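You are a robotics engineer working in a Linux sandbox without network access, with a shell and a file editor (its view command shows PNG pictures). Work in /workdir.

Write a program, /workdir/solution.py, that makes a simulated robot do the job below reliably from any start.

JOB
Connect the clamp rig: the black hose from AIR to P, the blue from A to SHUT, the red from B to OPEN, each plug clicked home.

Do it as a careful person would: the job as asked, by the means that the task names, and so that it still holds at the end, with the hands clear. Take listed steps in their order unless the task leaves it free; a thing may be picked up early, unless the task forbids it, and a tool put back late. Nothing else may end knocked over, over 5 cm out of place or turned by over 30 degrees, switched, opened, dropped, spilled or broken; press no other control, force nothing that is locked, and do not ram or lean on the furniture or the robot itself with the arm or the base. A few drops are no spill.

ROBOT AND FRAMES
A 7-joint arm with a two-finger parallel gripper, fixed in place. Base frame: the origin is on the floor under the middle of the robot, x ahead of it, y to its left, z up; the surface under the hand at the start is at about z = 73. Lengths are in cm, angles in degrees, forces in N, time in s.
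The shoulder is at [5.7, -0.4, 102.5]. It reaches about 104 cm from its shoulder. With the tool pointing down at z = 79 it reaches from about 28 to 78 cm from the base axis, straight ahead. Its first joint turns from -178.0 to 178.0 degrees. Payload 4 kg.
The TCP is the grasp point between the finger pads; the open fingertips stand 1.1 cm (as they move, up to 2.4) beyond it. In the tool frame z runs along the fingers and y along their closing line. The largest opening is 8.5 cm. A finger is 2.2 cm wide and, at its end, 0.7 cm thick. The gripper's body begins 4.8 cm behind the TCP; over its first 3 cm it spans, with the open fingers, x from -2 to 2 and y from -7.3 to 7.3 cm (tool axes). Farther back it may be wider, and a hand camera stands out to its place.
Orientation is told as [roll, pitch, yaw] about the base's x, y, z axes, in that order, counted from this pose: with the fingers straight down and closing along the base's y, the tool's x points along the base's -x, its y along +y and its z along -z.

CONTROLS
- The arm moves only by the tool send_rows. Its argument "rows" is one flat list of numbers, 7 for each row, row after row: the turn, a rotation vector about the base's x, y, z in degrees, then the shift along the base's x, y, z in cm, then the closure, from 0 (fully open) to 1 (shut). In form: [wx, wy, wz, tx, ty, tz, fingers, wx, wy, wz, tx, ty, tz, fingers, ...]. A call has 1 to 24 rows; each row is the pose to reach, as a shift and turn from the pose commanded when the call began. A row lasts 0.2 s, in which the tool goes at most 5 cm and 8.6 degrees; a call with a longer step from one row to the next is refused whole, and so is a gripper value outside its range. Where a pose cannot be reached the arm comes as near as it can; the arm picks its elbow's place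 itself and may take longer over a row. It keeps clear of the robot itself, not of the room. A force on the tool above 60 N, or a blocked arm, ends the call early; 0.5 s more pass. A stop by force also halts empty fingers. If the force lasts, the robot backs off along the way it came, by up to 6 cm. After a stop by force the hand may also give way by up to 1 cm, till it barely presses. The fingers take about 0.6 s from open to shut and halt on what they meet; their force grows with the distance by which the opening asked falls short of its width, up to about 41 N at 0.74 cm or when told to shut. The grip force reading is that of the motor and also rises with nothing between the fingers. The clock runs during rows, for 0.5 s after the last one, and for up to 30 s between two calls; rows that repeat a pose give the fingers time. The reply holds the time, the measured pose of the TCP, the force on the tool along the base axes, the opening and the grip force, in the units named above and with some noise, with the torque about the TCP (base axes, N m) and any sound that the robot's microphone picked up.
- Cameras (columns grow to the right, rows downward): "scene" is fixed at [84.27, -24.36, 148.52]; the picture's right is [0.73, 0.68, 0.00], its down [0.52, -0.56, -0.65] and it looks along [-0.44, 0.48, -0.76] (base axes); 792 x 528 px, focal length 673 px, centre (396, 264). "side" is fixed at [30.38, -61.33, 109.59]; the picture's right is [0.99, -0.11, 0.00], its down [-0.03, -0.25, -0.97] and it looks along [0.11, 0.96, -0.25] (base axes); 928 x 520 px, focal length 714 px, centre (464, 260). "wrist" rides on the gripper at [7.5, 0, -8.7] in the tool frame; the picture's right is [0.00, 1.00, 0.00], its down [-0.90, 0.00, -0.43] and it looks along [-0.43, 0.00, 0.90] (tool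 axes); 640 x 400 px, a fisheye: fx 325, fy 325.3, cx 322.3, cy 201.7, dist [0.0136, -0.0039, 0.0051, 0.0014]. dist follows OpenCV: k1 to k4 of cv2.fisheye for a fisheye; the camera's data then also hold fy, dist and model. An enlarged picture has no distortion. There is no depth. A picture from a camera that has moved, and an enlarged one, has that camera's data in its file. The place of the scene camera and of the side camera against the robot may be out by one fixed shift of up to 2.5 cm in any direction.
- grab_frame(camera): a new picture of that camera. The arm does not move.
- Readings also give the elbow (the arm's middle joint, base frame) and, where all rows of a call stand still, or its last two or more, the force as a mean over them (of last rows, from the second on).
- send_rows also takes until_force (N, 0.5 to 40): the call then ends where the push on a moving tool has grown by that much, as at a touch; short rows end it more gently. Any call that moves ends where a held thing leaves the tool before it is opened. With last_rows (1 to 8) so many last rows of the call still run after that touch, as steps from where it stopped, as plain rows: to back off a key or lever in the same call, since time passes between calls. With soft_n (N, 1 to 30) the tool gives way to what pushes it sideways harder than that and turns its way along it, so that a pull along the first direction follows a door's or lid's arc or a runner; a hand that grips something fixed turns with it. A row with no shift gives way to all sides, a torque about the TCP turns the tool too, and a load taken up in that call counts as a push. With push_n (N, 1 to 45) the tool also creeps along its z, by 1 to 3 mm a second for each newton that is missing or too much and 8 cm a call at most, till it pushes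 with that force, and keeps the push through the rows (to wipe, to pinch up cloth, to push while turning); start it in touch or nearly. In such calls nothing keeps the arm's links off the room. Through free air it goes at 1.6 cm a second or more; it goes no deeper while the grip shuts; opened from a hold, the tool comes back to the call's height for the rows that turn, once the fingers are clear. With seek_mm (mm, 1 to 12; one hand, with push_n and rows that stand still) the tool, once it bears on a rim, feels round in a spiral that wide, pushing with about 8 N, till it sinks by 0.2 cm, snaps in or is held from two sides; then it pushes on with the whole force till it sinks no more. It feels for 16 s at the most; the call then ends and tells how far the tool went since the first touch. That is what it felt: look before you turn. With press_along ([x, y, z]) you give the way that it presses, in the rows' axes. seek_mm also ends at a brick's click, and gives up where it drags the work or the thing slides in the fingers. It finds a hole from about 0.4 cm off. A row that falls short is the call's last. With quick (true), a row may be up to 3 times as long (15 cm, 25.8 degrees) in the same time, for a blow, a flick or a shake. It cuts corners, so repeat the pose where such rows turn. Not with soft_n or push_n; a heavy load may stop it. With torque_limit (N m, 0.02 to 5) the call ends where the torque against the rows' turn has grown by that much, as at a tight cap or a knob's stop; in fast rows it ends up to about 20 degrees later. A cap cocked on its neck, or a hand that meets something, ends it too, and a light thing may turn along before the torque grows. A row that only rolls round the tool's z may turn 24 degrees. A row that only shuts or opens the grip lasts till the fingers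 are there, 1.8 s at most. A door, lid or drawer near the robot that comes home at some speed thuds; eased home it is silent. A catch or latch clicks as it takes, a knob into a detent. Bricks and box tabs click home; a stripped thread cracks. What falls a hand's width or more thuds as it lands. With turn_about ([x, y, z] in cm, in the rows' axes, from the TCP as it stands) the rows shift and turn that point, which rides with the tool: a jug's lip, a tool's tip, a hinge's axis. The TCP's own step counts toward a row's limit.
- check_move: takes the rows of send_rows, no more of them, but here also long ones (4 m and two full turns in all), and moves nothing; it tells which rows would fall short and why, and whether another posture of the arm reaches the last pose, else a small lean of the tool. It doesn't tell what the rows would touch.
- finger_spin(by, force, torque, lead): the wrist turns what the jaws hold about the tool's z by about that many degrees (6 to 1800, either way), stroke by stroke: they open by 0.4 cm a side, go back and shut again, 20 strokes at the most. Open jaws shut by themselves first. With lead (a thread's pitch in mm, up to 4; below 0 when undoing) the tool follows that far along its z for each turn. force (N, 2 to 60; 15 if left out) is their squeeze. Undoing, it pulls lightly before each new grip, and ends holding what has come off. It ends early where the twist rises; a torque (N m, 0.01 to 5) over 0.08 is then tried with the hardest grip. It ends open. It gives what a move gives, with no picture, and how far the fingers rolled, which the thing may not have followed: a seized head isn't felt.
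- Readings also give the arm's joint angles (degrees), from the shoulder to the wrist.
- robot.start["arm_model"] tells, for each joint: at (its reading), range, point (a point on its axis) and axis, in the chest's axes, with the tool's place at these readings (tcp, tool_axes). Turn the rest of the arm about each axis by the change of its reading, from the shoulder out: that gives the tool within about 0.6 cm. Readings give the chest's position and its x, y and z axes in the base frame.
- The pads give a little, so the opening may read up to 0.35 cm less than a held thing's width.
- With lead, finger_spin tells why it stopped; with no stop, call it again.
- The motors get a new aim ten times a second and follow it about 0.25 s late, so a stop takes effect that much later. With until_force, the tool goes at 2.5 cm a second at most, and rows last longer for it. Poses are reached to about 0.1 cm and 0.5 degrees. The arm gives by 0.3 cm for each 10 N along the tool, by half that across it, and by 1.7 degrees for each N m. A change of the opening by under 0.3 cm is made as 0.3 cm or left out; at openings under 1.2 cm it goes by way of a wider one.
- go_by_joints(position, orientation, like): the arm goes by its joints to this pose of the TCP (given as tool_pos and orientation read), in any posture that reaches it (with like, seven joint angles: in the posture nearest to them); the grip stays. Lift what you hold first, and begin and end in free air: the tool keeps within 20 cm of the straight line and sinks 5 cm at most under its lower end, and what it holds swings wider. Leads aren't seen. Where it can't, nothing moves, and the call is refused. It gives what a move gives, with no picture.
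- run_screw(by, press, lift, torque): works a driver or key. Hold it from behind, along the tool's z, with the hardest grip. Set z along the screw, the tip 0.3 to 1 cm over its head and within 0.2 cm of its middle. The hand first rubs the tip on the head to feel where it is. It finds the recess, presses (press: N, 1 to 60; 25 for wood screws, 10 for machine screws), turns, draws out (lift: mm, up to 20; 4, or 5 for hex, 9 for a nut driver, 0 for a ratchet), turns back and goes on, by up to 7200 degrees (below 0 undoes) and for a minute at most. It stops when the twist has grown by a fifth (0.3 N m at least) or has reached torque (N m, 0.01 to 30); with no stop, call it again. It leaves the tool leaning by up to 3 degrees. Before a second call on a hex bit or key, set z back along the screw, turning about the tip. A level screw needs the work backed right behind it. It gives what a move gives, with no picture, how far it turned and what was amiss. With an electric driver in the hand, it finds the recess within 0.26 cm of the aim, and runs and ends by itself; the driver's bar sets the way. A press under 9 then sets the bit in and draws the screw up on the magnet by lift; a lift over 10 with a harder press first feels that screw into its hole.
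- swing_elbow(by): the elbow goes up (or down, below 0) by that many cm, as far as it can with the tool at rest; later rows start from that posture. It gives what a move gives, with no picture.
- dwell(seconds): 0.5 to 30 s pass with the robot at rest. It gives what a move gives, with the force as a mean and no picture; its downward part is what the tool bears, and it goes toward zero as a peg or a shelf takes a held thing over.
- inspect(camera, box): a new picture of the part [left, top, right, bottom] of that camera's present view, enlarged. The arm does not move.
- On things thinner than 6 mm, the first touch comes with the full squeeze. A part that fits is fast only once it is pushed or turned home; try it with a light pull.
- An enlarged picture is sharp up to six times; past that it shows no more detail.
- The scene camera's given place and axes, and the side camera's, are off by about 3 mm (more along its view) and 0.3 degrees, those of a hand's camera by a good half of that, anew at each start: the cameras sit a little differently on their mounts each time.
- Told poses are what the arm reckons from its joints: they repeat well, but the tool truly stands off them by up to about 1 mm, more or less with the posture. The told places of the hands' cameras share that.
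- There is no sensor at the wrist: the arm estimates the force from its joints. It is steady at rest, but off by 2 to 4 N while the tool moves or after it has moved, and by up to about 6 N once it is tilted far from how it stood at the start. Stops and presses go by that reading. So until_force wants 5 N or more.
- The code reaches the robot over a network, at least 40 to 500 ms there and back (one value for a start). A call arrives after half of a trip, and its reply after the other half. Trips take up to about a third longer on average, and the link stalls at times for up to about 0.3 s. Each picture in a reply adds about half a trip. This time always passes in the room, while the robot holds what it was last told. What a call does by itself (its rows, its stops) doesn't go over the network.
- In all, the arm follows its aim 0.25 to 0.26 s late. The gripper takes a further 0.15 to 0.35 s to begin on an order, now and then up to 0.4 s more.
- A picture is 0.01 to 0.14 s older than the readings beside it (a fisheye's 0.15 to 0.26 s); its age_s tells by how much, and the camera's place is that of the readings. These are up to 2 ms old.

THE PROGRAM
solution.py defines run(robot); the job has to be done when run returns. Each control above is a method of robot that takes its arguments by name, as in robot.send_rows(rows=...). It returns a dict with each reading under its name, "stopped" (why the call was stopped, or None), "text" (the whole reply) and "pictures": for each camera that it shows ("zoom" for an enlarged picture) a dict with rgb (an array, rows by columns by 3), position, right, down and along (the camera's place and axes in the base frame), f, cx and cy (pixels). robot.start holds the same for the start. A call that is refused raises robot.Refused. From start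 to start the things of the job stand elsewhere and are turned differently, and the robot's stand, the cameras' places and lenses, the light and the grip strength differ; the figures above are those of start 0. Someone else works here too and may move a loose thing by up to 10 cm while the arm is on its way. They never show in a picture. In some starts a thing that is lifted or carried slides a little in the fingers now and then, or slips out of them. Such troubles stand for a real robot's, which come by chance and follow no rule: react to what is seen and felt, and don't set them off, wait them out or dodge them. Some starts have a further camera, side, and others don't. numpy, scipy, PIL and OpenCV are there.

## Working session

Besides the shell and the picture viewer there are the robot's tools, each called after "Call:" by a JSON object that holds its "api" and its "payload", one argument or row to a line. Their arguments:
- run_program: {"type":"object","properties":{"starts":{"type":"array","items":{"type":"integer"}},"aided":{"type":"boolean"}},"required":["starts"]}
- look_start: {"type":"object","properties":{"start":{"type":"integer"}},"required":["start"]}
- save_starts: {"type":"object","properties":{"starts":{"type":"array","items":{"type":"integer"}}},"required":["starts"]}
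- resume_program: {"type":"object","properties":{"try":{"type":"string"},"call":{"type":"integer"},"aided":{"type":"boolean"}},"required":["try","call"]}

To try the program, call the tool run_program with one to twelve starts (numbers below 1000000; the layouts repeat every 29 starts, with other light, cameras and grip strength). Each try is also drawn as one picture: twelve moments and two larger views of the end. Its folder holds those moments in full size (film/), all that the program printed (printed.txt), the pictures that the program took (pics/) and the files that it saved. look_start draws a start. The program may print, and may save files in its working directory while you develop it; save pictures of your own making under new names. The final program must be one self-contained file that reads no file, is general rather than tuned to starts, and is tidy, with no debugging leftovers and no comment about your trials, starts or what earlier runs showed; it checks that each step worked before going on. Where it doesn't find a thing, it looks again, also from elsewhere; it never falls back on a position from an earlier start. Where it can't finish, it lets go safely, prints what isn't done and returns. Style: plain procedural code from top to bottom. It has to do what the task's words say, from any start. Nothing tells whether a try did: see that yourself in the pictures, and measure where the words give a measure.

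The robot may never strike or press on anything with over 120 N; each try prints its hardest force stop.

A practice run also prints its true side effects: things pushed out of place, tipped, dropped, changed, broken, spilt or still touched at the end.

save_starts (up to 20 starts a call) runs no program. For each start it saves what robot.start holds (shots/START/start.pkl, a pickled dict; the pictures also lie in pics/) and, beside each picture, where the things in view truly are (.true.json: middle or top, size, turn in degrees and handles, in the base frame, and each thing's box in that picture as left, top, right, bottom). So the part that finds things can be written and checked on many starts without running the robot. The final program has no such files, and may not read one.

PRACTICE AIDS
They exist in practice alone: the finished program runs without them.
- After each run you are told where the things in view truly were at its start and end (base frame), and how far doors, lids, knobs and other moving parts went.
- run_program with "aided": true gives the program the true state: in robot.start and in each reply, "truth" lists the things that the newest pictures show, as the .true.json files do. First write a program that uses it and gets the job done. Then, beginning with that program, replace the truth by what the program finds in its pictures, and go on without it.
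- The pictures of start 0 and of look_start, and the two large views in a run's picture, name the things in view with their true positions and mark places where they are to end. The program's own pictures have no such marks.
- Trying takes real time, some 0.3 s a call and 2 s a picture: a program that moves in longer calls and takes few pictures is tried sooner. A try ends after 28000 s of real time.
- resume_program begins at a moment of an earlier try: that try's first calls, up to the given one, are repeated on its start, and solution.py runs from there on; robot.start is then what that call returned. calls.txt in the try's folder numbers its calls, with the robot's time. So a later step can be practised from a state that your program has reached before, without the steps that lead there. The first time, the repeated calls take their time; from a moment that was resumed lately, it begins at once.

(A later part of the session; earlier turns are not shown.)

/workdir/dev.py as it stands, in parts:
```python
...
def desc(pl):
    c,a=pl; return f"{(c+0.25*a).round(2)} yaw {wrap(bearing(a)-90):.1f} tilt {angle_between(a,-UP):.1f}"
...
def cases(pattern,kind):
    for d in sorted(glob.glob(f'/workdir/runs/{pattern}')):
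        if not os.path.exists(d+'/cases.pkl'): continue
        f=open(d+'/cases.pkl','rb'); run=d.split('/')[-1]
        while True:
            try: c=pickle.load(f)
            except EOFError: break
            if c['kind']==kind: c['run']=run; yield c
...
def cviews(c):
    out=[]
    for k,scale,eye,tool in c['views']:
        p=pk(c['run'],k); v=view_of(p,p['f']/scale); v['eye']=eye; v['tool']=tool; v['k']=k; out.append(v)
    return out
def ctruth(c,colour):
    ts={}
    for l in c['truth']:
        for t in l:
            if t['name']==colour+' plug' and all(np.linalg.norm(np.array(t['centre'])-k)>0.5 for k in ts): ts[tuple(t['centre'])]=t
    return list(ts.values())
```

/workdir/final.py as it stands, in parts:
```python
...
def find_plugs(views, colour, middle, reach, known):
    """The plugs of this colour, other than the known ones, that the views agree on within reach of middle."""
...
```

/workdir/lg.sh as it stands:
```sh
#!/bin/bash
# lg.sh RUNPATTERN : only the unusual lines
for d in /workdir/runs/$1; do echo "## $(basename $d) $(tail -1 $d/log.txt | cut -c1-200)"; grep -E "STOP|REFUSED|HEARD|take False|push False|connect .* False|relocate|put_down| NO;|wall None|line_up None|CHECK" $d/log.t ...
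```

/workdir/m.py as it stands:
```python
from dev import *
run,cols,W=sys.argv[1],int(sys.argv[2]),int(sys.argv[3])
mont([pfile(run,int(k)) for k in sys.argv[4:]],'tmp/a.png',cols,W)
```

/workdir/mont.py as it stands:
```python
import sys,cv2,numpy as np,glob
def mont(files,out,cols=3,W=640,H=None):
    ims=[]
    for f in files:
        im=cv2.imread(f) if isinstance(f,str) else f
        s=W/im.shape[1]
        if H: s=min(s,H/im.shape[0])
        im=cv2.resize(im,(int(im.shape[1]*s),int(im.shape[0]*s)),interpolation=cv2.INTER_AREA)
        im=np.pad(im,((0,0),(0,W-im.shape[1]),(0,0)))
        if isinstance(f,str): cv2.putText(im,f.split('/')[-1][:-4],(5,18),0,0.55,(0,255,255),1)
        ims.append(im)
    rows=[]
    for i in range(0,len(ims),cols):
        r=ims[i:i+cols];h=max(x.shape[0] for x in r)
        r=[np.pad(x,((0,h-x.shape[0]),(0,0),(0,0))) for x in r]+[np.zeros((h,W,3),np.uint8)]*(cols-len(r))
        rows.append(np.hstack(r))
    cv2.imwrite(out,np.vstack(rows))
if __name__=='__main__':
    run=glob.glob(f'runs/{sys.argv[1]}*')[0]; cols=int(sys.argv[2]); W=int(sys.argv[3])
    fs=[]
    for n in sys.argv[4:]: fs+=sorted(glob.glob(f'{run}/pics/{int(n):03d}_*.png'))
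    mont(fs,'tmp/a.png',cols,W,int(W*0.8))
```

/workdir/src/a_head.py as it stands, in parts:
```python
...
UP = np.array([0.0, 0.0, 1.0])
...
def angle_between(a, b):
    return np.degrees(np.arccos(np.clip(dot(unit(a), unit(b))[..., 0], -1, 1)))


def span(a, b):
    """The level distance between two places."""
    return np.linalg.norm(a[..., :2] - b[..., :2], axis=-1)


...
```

```bash
cd /workdir; ./lg.sh "015_*" 210
```

```text
## 015_start1 [408 p114 706s] check_rig (array([ 63.7 ,  18.03,  72.24, 292.53]), 0.6) A 4.4 z0.08 xy0.05; AIR 4.7 z0.03 xy0.08; B 3.8 z0.10 xy0.13; OPEN 4.4 z0.06 xy0.09; P 4.3 z0.13 xy0.09; SHUT 4.5 z0.12 xy0.06;
[44 p14 93s] STOP stopped in row 5: the force on the tool changed by as much as was asked; the commanded pos [58.34, 25.26, 82.46] [0.3, -1.3, -1.9] [-5.1, 46.1, -21.3, 102.3, -52.8, 23.3, -70.9]
[95 p24 166s]   push False [0.5, 1.2, -0.2] [(0.54, 4.7), (0.6, 8.5), (0.7, 12.2), (0.75, 16.0), (0.76, 20.5), (0.81, 25.0), (0.87, 28.1), (1.03, 30.4), (1.16, 33.2), (1.29, 36.3)] [-10.0, -4.9, 36.3] q[ 34  38
[190 p52 341s] wall None
[197 p55 350s] wall None
[204 p58 358s] relocate
[204 p58 358s] == connect SHUT False cpu 28
[225 p65 392s] take False cost 15.2 [-0.46  0.    2.18] a65.0 s0.0 side[ 0.4 -0.2  0.9] Lnan w0 spin0 arc0 near [3.22] width 0.0 34.4 q[-16  68 -11  64 -46  71 137] | true [59.5, 13.8, 80.1] y123.0 t3
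[228 p65 397s] put_down
[228 p65 397s] relocate
[228 p65 397s] == connect SHUT False cpu 30
[267 p78 463s] STOP stopped in row 5: the force on the tool changed by as much as was asked; the commanded pos [58.56, 7.42, 79.43] [0.7, -1.4, 0.0] [19.2, 46.4, 19.6, 88.3, -19.7, 48.5, -69.2]
[270 p78 468s] put_down
[270 p78 468s] relocate
[270 p78 468s] == connect SHUT False cpu 38
## 015_start17 [295 p86 632s] check_rig (array([ 44.41,  -2.44,  72.45, 297.44]), 0.67) AIR 3.8 z0.20 xy0.12; P 2.7 z0.22 xy0.12;
[81 p26 159s] CHECK would fall short: row 11, 12 (row 11: joint 6, 7 at its end (1 is at the shoulder); short by 1.0 cm and 19.0 degrees; another posture of the arm reaches the last pose)
[147 p43 310s] HEARD thud
[148 p43 312s] HEARD thud, thud
[148 p43 312s] put_down
[148 p43 312s] == connect A False cpu 22
[162 p49 334s] wall None
[182 p53 389s] HEARD thud
[183 p53 391s] put_down
[183 p53 391s] == connect A False cpu 29
[217 p63 470s] HEARD thud
[218 p63 472s] put_down
[218 p63 472s] == connect A False cpu 35
[232 p69 493s] wall None
[252 p73 554s] HEARD thud
[253 p73 556s] put_down
[253 p73 556s] == connect A False cpu 42
[288 p83 622s] put_down
[288 p83 622s] relocate
[288 p83 622s] == connect A False cpu 47
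## 015_start2 [322 p86 644s] check_rig (array([  4.22, -42.71,  72.31, 165.09]), 0.63) A 3.5 z-0.02 xy0.06; AIR 4.6 z0.00 xy0.10; B 3.9 z0.00 xy0.06; OPEN 4.6 z-0.00 xy0.07; P 3.3 z-0.02 xy0.11; SHUT 4.5 z-0.00 xy0
[15 p7 22s] wall None
[31 p11 64s] STOP stopped in row 5: the force on the tool changed by as much as was asked; the commanded pos [34.19, -31.0, 76.43] [0.6, 3.2, 3.2] [33.8, 87.2, 70.0, 138.6, 42.2, -27.6, -137.5]
[31 p11 64s] take False cost 4.2 [-0.39  0.    2.01] a45.0 s0.0 side[ 0.  -0.1  1. ] L-15 w219 spin-123 arc0 near [4.04] width 2.72 0.1 q[  34   87   70  139   42  -28 -138] | true [34.4, -32.6, 73.9] y-172.0 t
[34 p11 70s] put_down
[34 p11 70s] == connect AIR False cpu 7
[48 p17 88s] wall None
[77 p24 149s] STOP stopped in row 6: the force on the tool changed by as much as was asked; the commanded pos [15.52, -44.97, 82.6] [2.5, 0.3, 0.0] [-57.7, 55.5, 8.3, 73.8, 19.2, 81.8, 36.0]
[79 p24 151s]   push False [2.8, -0.6, -0.7] [(-0.0, 0.0), (-0.0, 6.1), (0.01, 12.2)] [4.0, 3.2, 12.2] q[-58  56   8  73  19  82  36]
[148 p43 265s] wall None
[239 p66 458s] wall None
## 015_start22 [506 p155 988s] check_rig (array([ 47.59,   5.17,  72.41, 259.81]), 0.64) A 3.9 z0.07 xy0.12; AIR 4.1 z0.04 xy0.12; B 3.1 z-0.04 xy0.09; P 4.2 z0.04 xy0.12; SHUT 4.2 z0.05 xy0.02;
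[29 p11 58s] take False cost 3.2 [-0.78  0.    2.03] a39.0 s0.0 side[-0. -0.  1.] L-10 w232 spin-92 arc0 near [3.53] width 2.73 0.1 q[  97   63   56  114   27   12 -110] | true [51.0, 28.7, 73.7] y-116.0 t89
[32 p11 64s] put_down
[32 p11 64s] == connect AIR False cpu 7
[46 p17 82s] wall None
[65 p21 122s] HEARD thud
[115 p34 212s] STOP stopped in row 6: the force on the tool changed by as much as was asked; the commanded pos [42.23, 9.96, 82.76] [0.3, 0.2, -0.2] [45.0, 35.6, -1.5, 126.1, 64.4, 44.8, 25.9]
[138 p40 245s] wall None
[232 p63 444s] wall None
[250 p67 496s] STOP stopped in row 6: the held thing left the tool; the commanded pose is now the measured one [43.15, 37.75, 81.23] [1.8, -0.1, 0.3] [31.8, 66.7, -8.9, 47.8, -11.3, 95.2, 147.0]
[250 p67 496s] take False cost 7.0 [-0.53  0.    2.16] a63.0 s0.0 side[-0.   0.1  1. ] L0 w42 spin77 arc0 near [4.31] width 0.0 19.2 q[ 32  67  -9  48 -11  95 147] | true [42.0, 37.8, 73.9] y98.0 t98
[253 p67 502s] put_down
[253 p67 502s] == connect B False cpu 39
[267 p73 526s] wall None
[285 p77 577s] STOP stopped in row 5: the held thing left the tool; the commanded pose is now the measured one [42.4, 37.72, 81.52] [2.8, -1.5, -0.9] [33.0, 65.8, -7.8, 49.2, -11.5, 95.1, 148.7]
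[285 p77 577s] take False cost 6.7 [-0.29  0.    1.94] a63.0 s0.0 side[-0.   0.1  1. ] L20 w41 spin95 arc0 near [4.19] width 0.0 19.3 q[ 33  66  -8  49 -12  95 149] | true [41.1, 37.6, 73.9] y99.0 t98
[288 p77 583s] put_down
[288 p77 583s] == connect B False cpu 46
[302 p83 608s] wall None
[373 p105 763s] wall None
[380 p108 773s] relocate
[380 p108 773s] == connect OPEN False cpu 62
[415 p123 823s] wall None
[422 p126 833s] relocate
[422 p126 833s] == connect OPEN False cpu 68
[454 p139 886s] take False cost 12.3 [-0.7   0.    1.84] a10.0 s0.0 side[ 0. -1. -0.] Lnan w0 spin0 arc0 near [1.39] width 2.68 0.2 q[  4  25  -6 122  34  31 132] | true [46.5, -1.7, 75.5] y87.0 t58
[457 p139 891s] put_down
[457 p139 891s] relocate
[457 p139 891s] == connect OPEN False cpu 73
[482 p146 949s] STOP stopped in row 10: the force on the tool changed by as much as was asked; the commanded po [44.46, -6.45, 77.59] [0.2, -0.2, -1.6] [-16.0, 36.5, -9.0, 116.8, 12.2, 27.5, -114.7]
[485 p146 954s] put_down
[485 p146 954s] relocate
[485 p146 954s] == connect OPEN False cpu 77
[499 p152 978s] relocate
[499 p152 978s] == connect OPEN False cpu 79
## 015_start28 [386 p106 848s] check_rig (array([  0.67, -44.35,  72.3 , 189.84]), 0.62) A 4.2 z-0.00 xy0.04; AIR 3.5 z-0.08 xy0.09; B 3.8 z-0.03 xy0.02; OPEN 4.7 z-0.01 xy0.05; P 4.0 z0.00 xy0.06; SHUT 4.7 z0.01 xy
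[36 p11 72s] put_down
[36 p11 72s] relocate
[36 p11 72s] == connect AIR False cpu 7
[68 p21 134s] STOP stopped in row 5: the held thing left the tool; the commanded pose is now the measured one [24.59, -42.66, 80.76] [1.2, 0.3, 0.9] [-55.9, 32.4, 9.8, 129.9, -0.4, -9.3, -11.2]
[68 p21 134s] take False cost 5.8 [-0.53  0.    2.16] a63.0 s0.0 side[ 0. -0.  1.] L170 w188 spin74 arc0 near [4.27] width 0.0 33.3 q[-56  32  10 130   0  -9 -11] | true [24.6, -43.3, 73.7] y-164.0 t90
[71 p21 140s] put_down
[71 p21 140s] == connect AIR False cpu 13
[154 p47 308s] take False cost 8.0 [-0.64  0.    2.13] a57.0 s0.0 side[-0.5  0.5  0.7] L-150 w162 spin103 arc72 near [5.0] width 2.72 0.1 q[-59  32   1 117  36  44 -36] | true [10.2, -37.9, 75.7] y-13.0 t50
[157 p47 315s] put_down
[157 p47 315s] == connect P False cpu 25
[309 p89 650s] CHECK would fall short: row 2, 3 (row 2: joint 6, 7 at its end (1 is at the shoulder); short by 7.0 cm and 0.0 degrees; another posture of the arm reaches the last pose)
## 015_start6 [286 p73 514s] check_rig (array([ 60.94,  24.66,  72.29, 298.98]), 0.58) A 3.1 z0.13 xy0.15; AIR 3.7 z0.01 xy0.12; B 2.7 z0.29 xy0.15; OPEN 4.0 z0.32 xy0.10; P 2.8 z0.12 xy0.10; SHUT 4.1 z0.06 xy0.03;
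```

View /workdir/runs/015_start17/film.png

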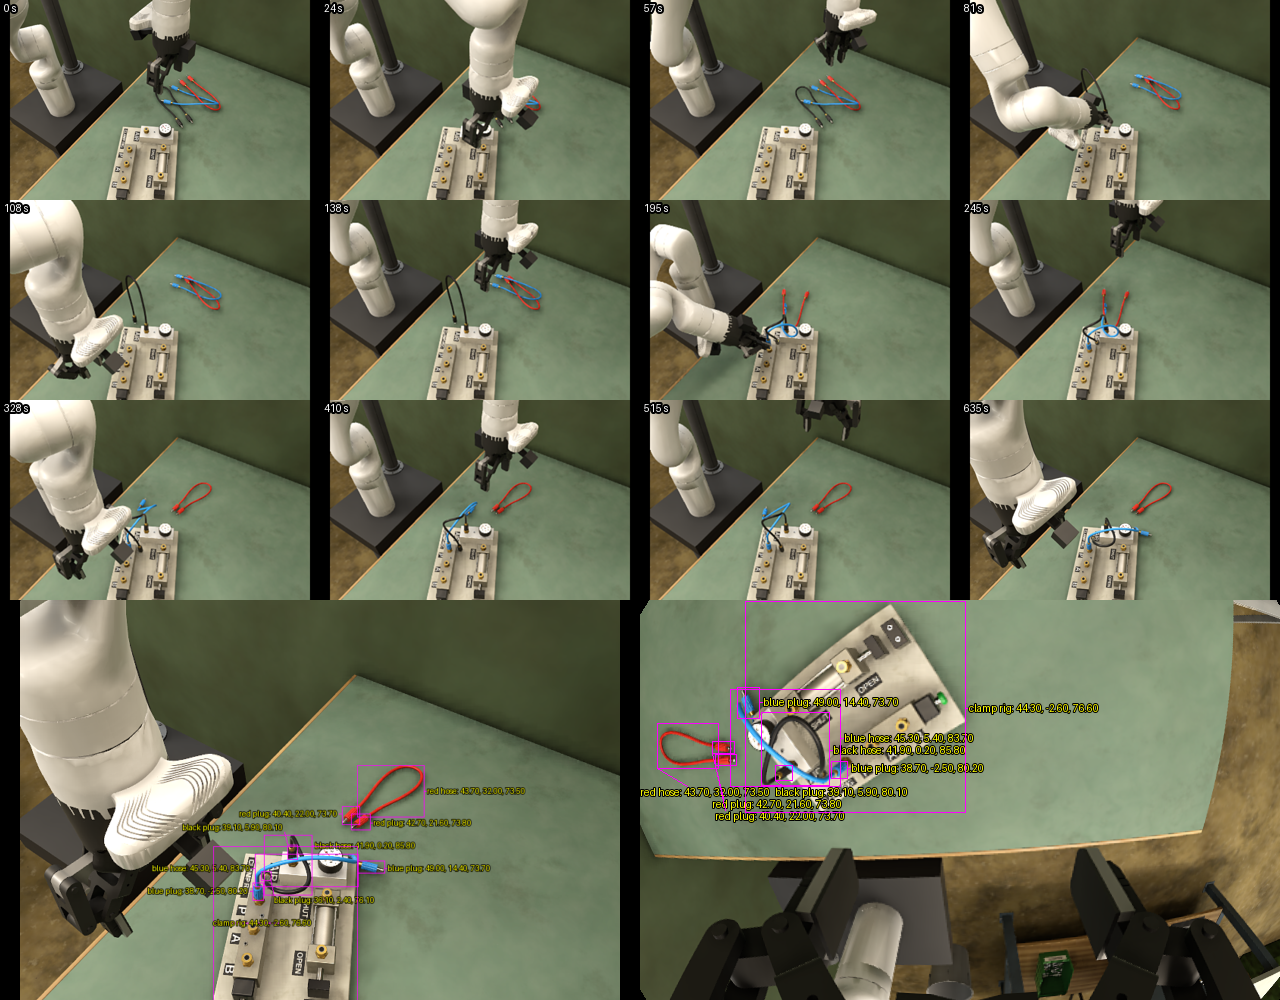

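```bash
cd /workdir; sed -n 1,42p runs/015_start17/log.txt | cut -c1-240; python3 m.py 015_start17 3 520 18 19 20 24 25 26 27 28 30
```

```text
[8 p4 17s] fit_rig [ 44.42  -2.44  73.05 297.62] [([44.3, -2.6, 76.6], -63.0)]
[8 p4 17s] check_rig (array([ 44.43,  -2.42,  72.62, 297.63]), 0.72)
[15 p7 27s] wall (89, 59.7)
[22 p10 36s] find black [3.76, 2.33, 2.21, 2.36, 2.2, 2.2, 2.35] 
      [47.2  20.56 73.76] y-120 t92 loc[-19.3  13.    0.7] | true [47.1, 20.4, 73.7] y-73.0 t92 
      [45.23 17.13 73.68] y-119 t91 loc[-17.2   9.7   0.7] | true [45.2, 17.0, 73.7] y-119.0 t90
[33 p11 69s] take True cost 3.3 [-0.78  0.    2.03] a39.0 s0.0 side[-0. -0.  1.] L-28 w238 spin-60 arc0 near [3.97] width 1.4 23.7 q[  95   59   51  120   36   19 -126] | true [47.1, 20.4, 73.7] y-73.0 t92
[38 p12 81s]   held [-0.84  0.11  2.05] a39.4 s-0.5 m8.6 [39.06  6.06 86.74] y-119 t1 | true [39.1, 6.1, 86.7] y93.0 t1
[42 p14 87s]   held [-0.84  0.11  2.07] a39.6 s-0.5 m7.3 [39.2   6.02 82.32] y-173 t0 | true [39.2, 6.0, 82.3] y93.0 t0
[42 p14 87s]   socket [39.04  5.94 79.06] [-0.05 -0.08  0.06] loc [-9.93 -0.88  6.06] m0.56
[48 p14 96s]   push True [1.9, -2.3, 2.8] [(0.63, 9.8), (0.75, 15.1), (0.86, 18.9), (1.25, 16.6), (1.23, 4.7)] [-0.7, -4.1, 4.7] q[-35  41 -12 122 -42  45 -30]
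[51 p14 102s] == connect AIR True cpu 9
[58 p17 116s] check_rig (array([ 44.43,  -2.43,  72.55, 297.5 ]), 0.71) AIR 4.2 z0.07 xy0.07;
[65 p20 127s] find black [2.09, 2.47, 2.15, 1.77, 2.25, 2.28, 2.17]
[72 p23 137s] wall (86, 61.0)
[79 p26 148s] find black [2.09, 2.23, 3.33, 2.8, 2.32, 2.36, 2.05] 
      [34.78 31.69 73.6 ] y96 t90 loc[-34.6   7.5   0.6] | true [31.9, 9.0, 75.2] y82.0 t4
[81 p26 159s] CHECK would fall short: row 11, 12 (row 11: joint 6, 7 at its end (1 is at the shoulder); short by 1.0 cm and 19.0 degrees; another posture of the arm reaches the last pose)
[90 p27 176s] take True cost 7.2 [-0.78  0.    2.03] a39.0 s0.0 side[0. 0. 1.] L-68 w40 spin44 arc168 near [3.78] width 1.4 23.5 q[ 27  67 -12  58 -12 101 152] | true [31.9, 9.0, 75.2] y82.0 t4
[94 p28 189s]   held [-0.64  0.12  1.95] a39.4 s0.7 m7.3 [38.58 -2.51 86.72] y63 t1 | true [39.1, 5.9, 80.1] y93.0 t1
[98 p30 195s]   held [-0.63  0.12  1.94] a39.3 s0.5 m6.5 [38.7  -2.49 82.36] y-34 t0 | true [38.4, 1.8, 76.3] y157.0 t20
[98 p30 195s]   socket [38.59 -2.39 79.07] [-0.08  0.07  0.07] loc [-2.75 -5.14  6.07] m0.52
[103 p30 203s]   push True [1.7, -3.0, 2.5] [(0.61, 7.7), (0.74, 13.3), (1.12, 11.8), (1.12, 3.6)] [-0.7, -4.1, 3.6] q[ -74  122 -133  140   86  102  176]
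[106 p30 209s] == connect P True cpu 15
[113 p33 226s] check_rig (array([ 44.47,  -2.42,  72.51, 297.34]), 0.68) AIR 3.6 z0.11 xy0.09; P 2.9 z0.10 xy0.06;
[127 p39 245s] find blue [1.92, 2.62, 2.73, 2.51, 2.16, 2.29, 2.73]
[134 p42 257s] find blue [3.79, 2.56, 2.26, 2.5, 1.7, 1.88, 1.82] 
      [31.08 16.53 74.2 ] y40 t65 loc[-22.8  -3.    1.3] | true [31.0, 16.4, 74.1] y49.0 t65
[137 p42 282s] JOINTS None [12.1, 5.4, -20.1, 108.3, 2.1, 66.7, 86.4] [31. 20.  0. 80.  0. 80. 85.]
[145 p43 297s] take True cost 1.8 [-0.3   0.    2.05] a51.0 s0.0 side[-0.5  0.2  0.9] L-18 w95 spin163 arc0 near [4.15] width 1.4 23.6 q[  6  37 -23 111   3  54  90] | true [31.0, 16.4, 74.1] y49.0 t65
[147 p43 310s] HEARD thud
[148 p43 312s] HEARD thud, thud
[148 p43 312s] put_down
[148 p43 312s] == connect A False cpu 22
[155 p46 325s] check_rig (array([ 44.47,  -2.44,  72.52, 297.58]), 0.69) AIR 4.2 z0.04 xy0.10; P 3.1 z0.12 xy0.11;
[162 p49 334s] wall None
[169 p52 345s] find blue [2.66, 3.46, 2.36, 1.83, 1.34, 1.63, 1.68] 
      [29.29 17.73 73.76] y6 t93 loc[-24.7  -4.1   0.7] | true [29.2, 17.7, 73.7] y-173.0 t90
[180 p53 380s] take True cost 5.1 [-0.78  0.    2.03] a39.0 s0.0 side[ 0.1 -0.   1. ] L2 w119 spin204 arc0 near [4.96] width 1.4 24.0 q[-51  60 -46 138 -36  19 147] | true [29.2, 17.7, 73.7] y-173.0 t90
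[182 p53 389s] JOINTS the held thing left the tool; the commanded pose is now the measured one [25.7, 11.4, -9.1, 86.9, 0.3, 81.7, -52.9] [ 35.  20.   0.  80.   0.  80. -95.]
[182 p53 389s] HEARD thud
[183 p53 391s] put_down
```

View /workdir/tmp/a.png

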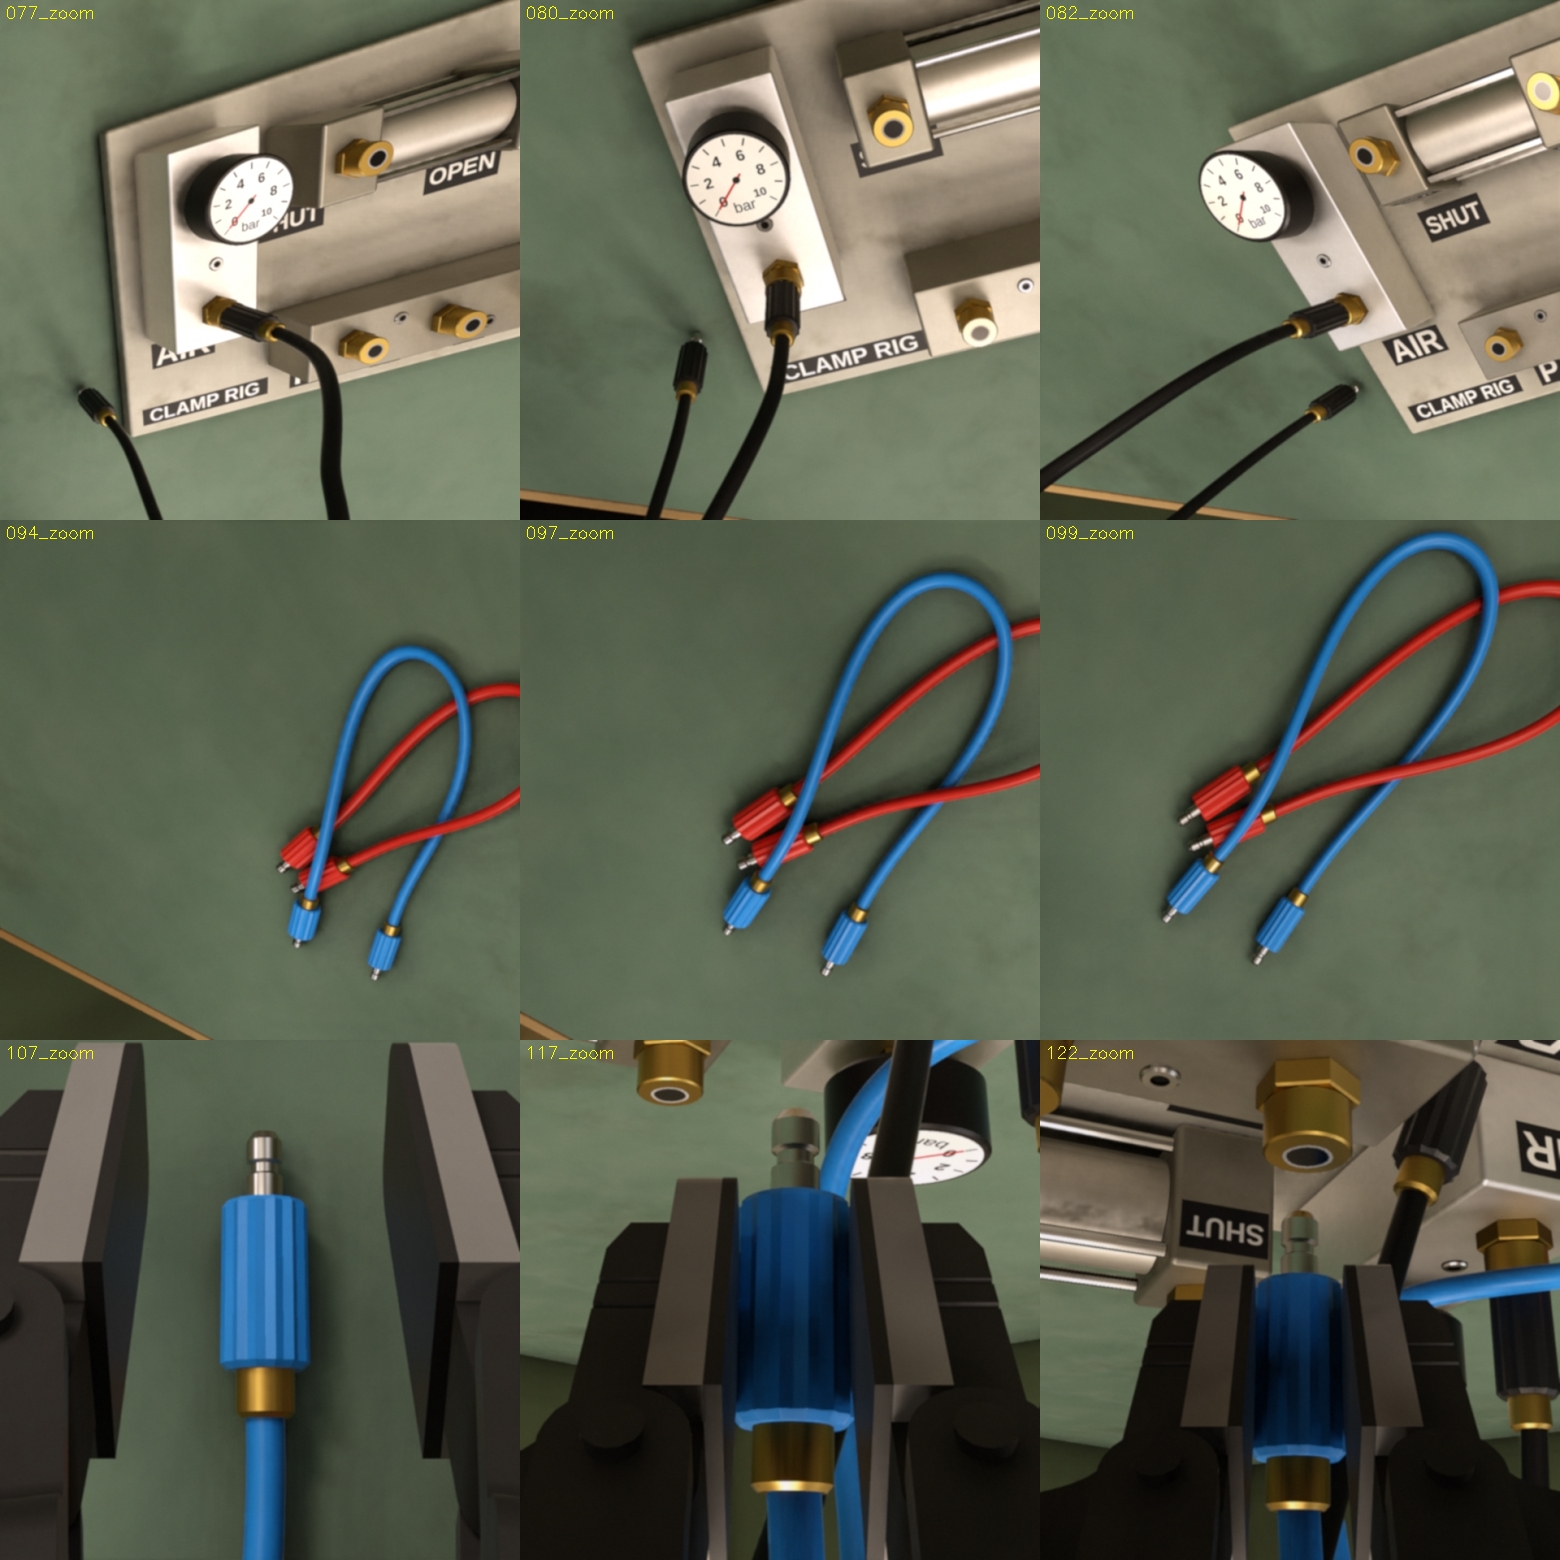

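```bash
cd /workdir; cat > t21.py <<'E'
from dev import *
import dev
pat=sys.argv[1]; part=int(sys.argv[2]); tot=[0,0,0]
for n,c in enumerate(cases(pat,'find')):
    if n%2!=part: continue
    vs=cviews(c); col=c['colour']; middle,reach,known=c['args'][:3]
    ts=[t for t in ctruth(c,col) if span(np.array(t['centre']),middle)<reach+1 and all(np.linalg.norm(np.array(t['centre'])-k[0])>1 for k in known)]
    ms=[]; f0=dev.fit_plug
    def fp(*a):
        r=f0(*a); ms.append(r); return r
    dev.fit_plug=fp; t0=time.time()
    found=dev.find_plugs(vs,col,middle,reach,known,*([c['rig']] if len(sys.argv)>3 else [])); dev.fit_plug=f0
    err=lambda p,t:np.linalg.norm(p[0]+0.25*p[1]-t['centre']-np.array([.1,.15,0]))+abs(angle_between(p[1],-UP)-t.get('tilt',0))/25
    miss=[t for t in ts if not any(err(p,t)<0.8 for p in found)]; false=[p for p in found if not any(err(p,t)<0.8 for t in ts)]
    tot[0]+=len(ts); tot[1]+=len(miss); tot[2]+=len(false)
    if miss or false: print(c['run'],'p',vs[0]['k'],col,'known',len(known),'MISS',[(t['centre'],t.get('tilt')) for t in miss],'FALSE',[(desc(p),round(float([m for q,m in ms if q is p][0]),1)) for p in false],f'{time.time()-t0:.1f}s')
print(tot)
E
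cat > par.sh <<'E'
#!/bin/bash
export OMP_NUM_THREADS=1 OPENBLAS_NUM_THREADS=1
s=$1; p=$2; shift 2
python3 $s "$p" 0 "$@" > tmp/o1 2>&1 & python3 $s "$p" 1 "$@" > tmp/o2 2>&1; wait; cat tmp/o1 tmp/o2 | sort
E
chmod +x par.sh; time ./par.sh t21.py "015_*"
```

```text
015_start1 p 44 blue known 1 MISS [([66.0, 13.7, 76.4], 13)] FALSE [] 0.8s
015_start1 p 50 blue known 1 MISS [([66.0, 13.7, 76.4], 13)] FALSE [] 0.8s
015_start1 p 62 blue known 1 MISS [([66.0, 13.7, 76.4], 13)] FALSE [('[65.83 15.91 78.57] yaw 13.2 tilt 118.8', 3.0)] 0.8s
015_start17 p 18 black known 1 MISS [([31.9, 9.0, 75.2], 4)] FALSE [] 0.8s
015_start17 p 24 black known 1 MISS [] FALSE [('[34.78 31.69 73.6 ] yaw 96.2 tilt 90.3', 3.3)] 0.8s
015_start17 p 37 blue known 0 MISS [([38.7, -2.5, 80.2], 1)] FALSE [] 0.8s
015_start17 p 40 blue known 0 MISS [([38.7, -2.5, 80.2], 1)] FALSE [] 0.8s
015_start22 p 100 red known 1 MISS [([47.5, -3.1, 76.4], 12)] FALSE [] 0.8s
015_start22 p 103 red known 1 MISS [([47.5, -3.1, 76.4], 12)] FALSE [] 0.8s
015_start22 p 112 red known 1 MISS [([47.5, -3.1, 76.4], 12)] FALSE [] 0.8s
015_start22 p 118 red known 1 MISS [([47.5, -3.1, 76.4], 12)] FALSE [] 0.8s
015_start22 p 121 red known 1 MISS [([47.5, -3.1, 76.4], 12)] FALSE [] 0.8s
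015_start22 p 130 red known 1 MISS [([47.5, -3.1, 76.4], 12)] FALSE [] 0.8s
015_start22 p 94 red known 1 MISS [([47.5, -3.1, 76.4], 12)] FALSE [] 0.8s
015_start28 p 38 black known 1 MISS [([10.4, -36.4, 76.4], 7)] FALSE [] 0.8s
015_start28 p 44 black known 1 MISS [([10.4, -36.4, 76.4], 7)] FALSE [('[ 10.71 -37.06  75.18] yaw -173.3 tilt 57.8', 3.0)] 0.8s
[37, 6, 0]
[45, 9, 3]
real	0m27.770s
user	0m54.318s
sys	0m0.306s
```

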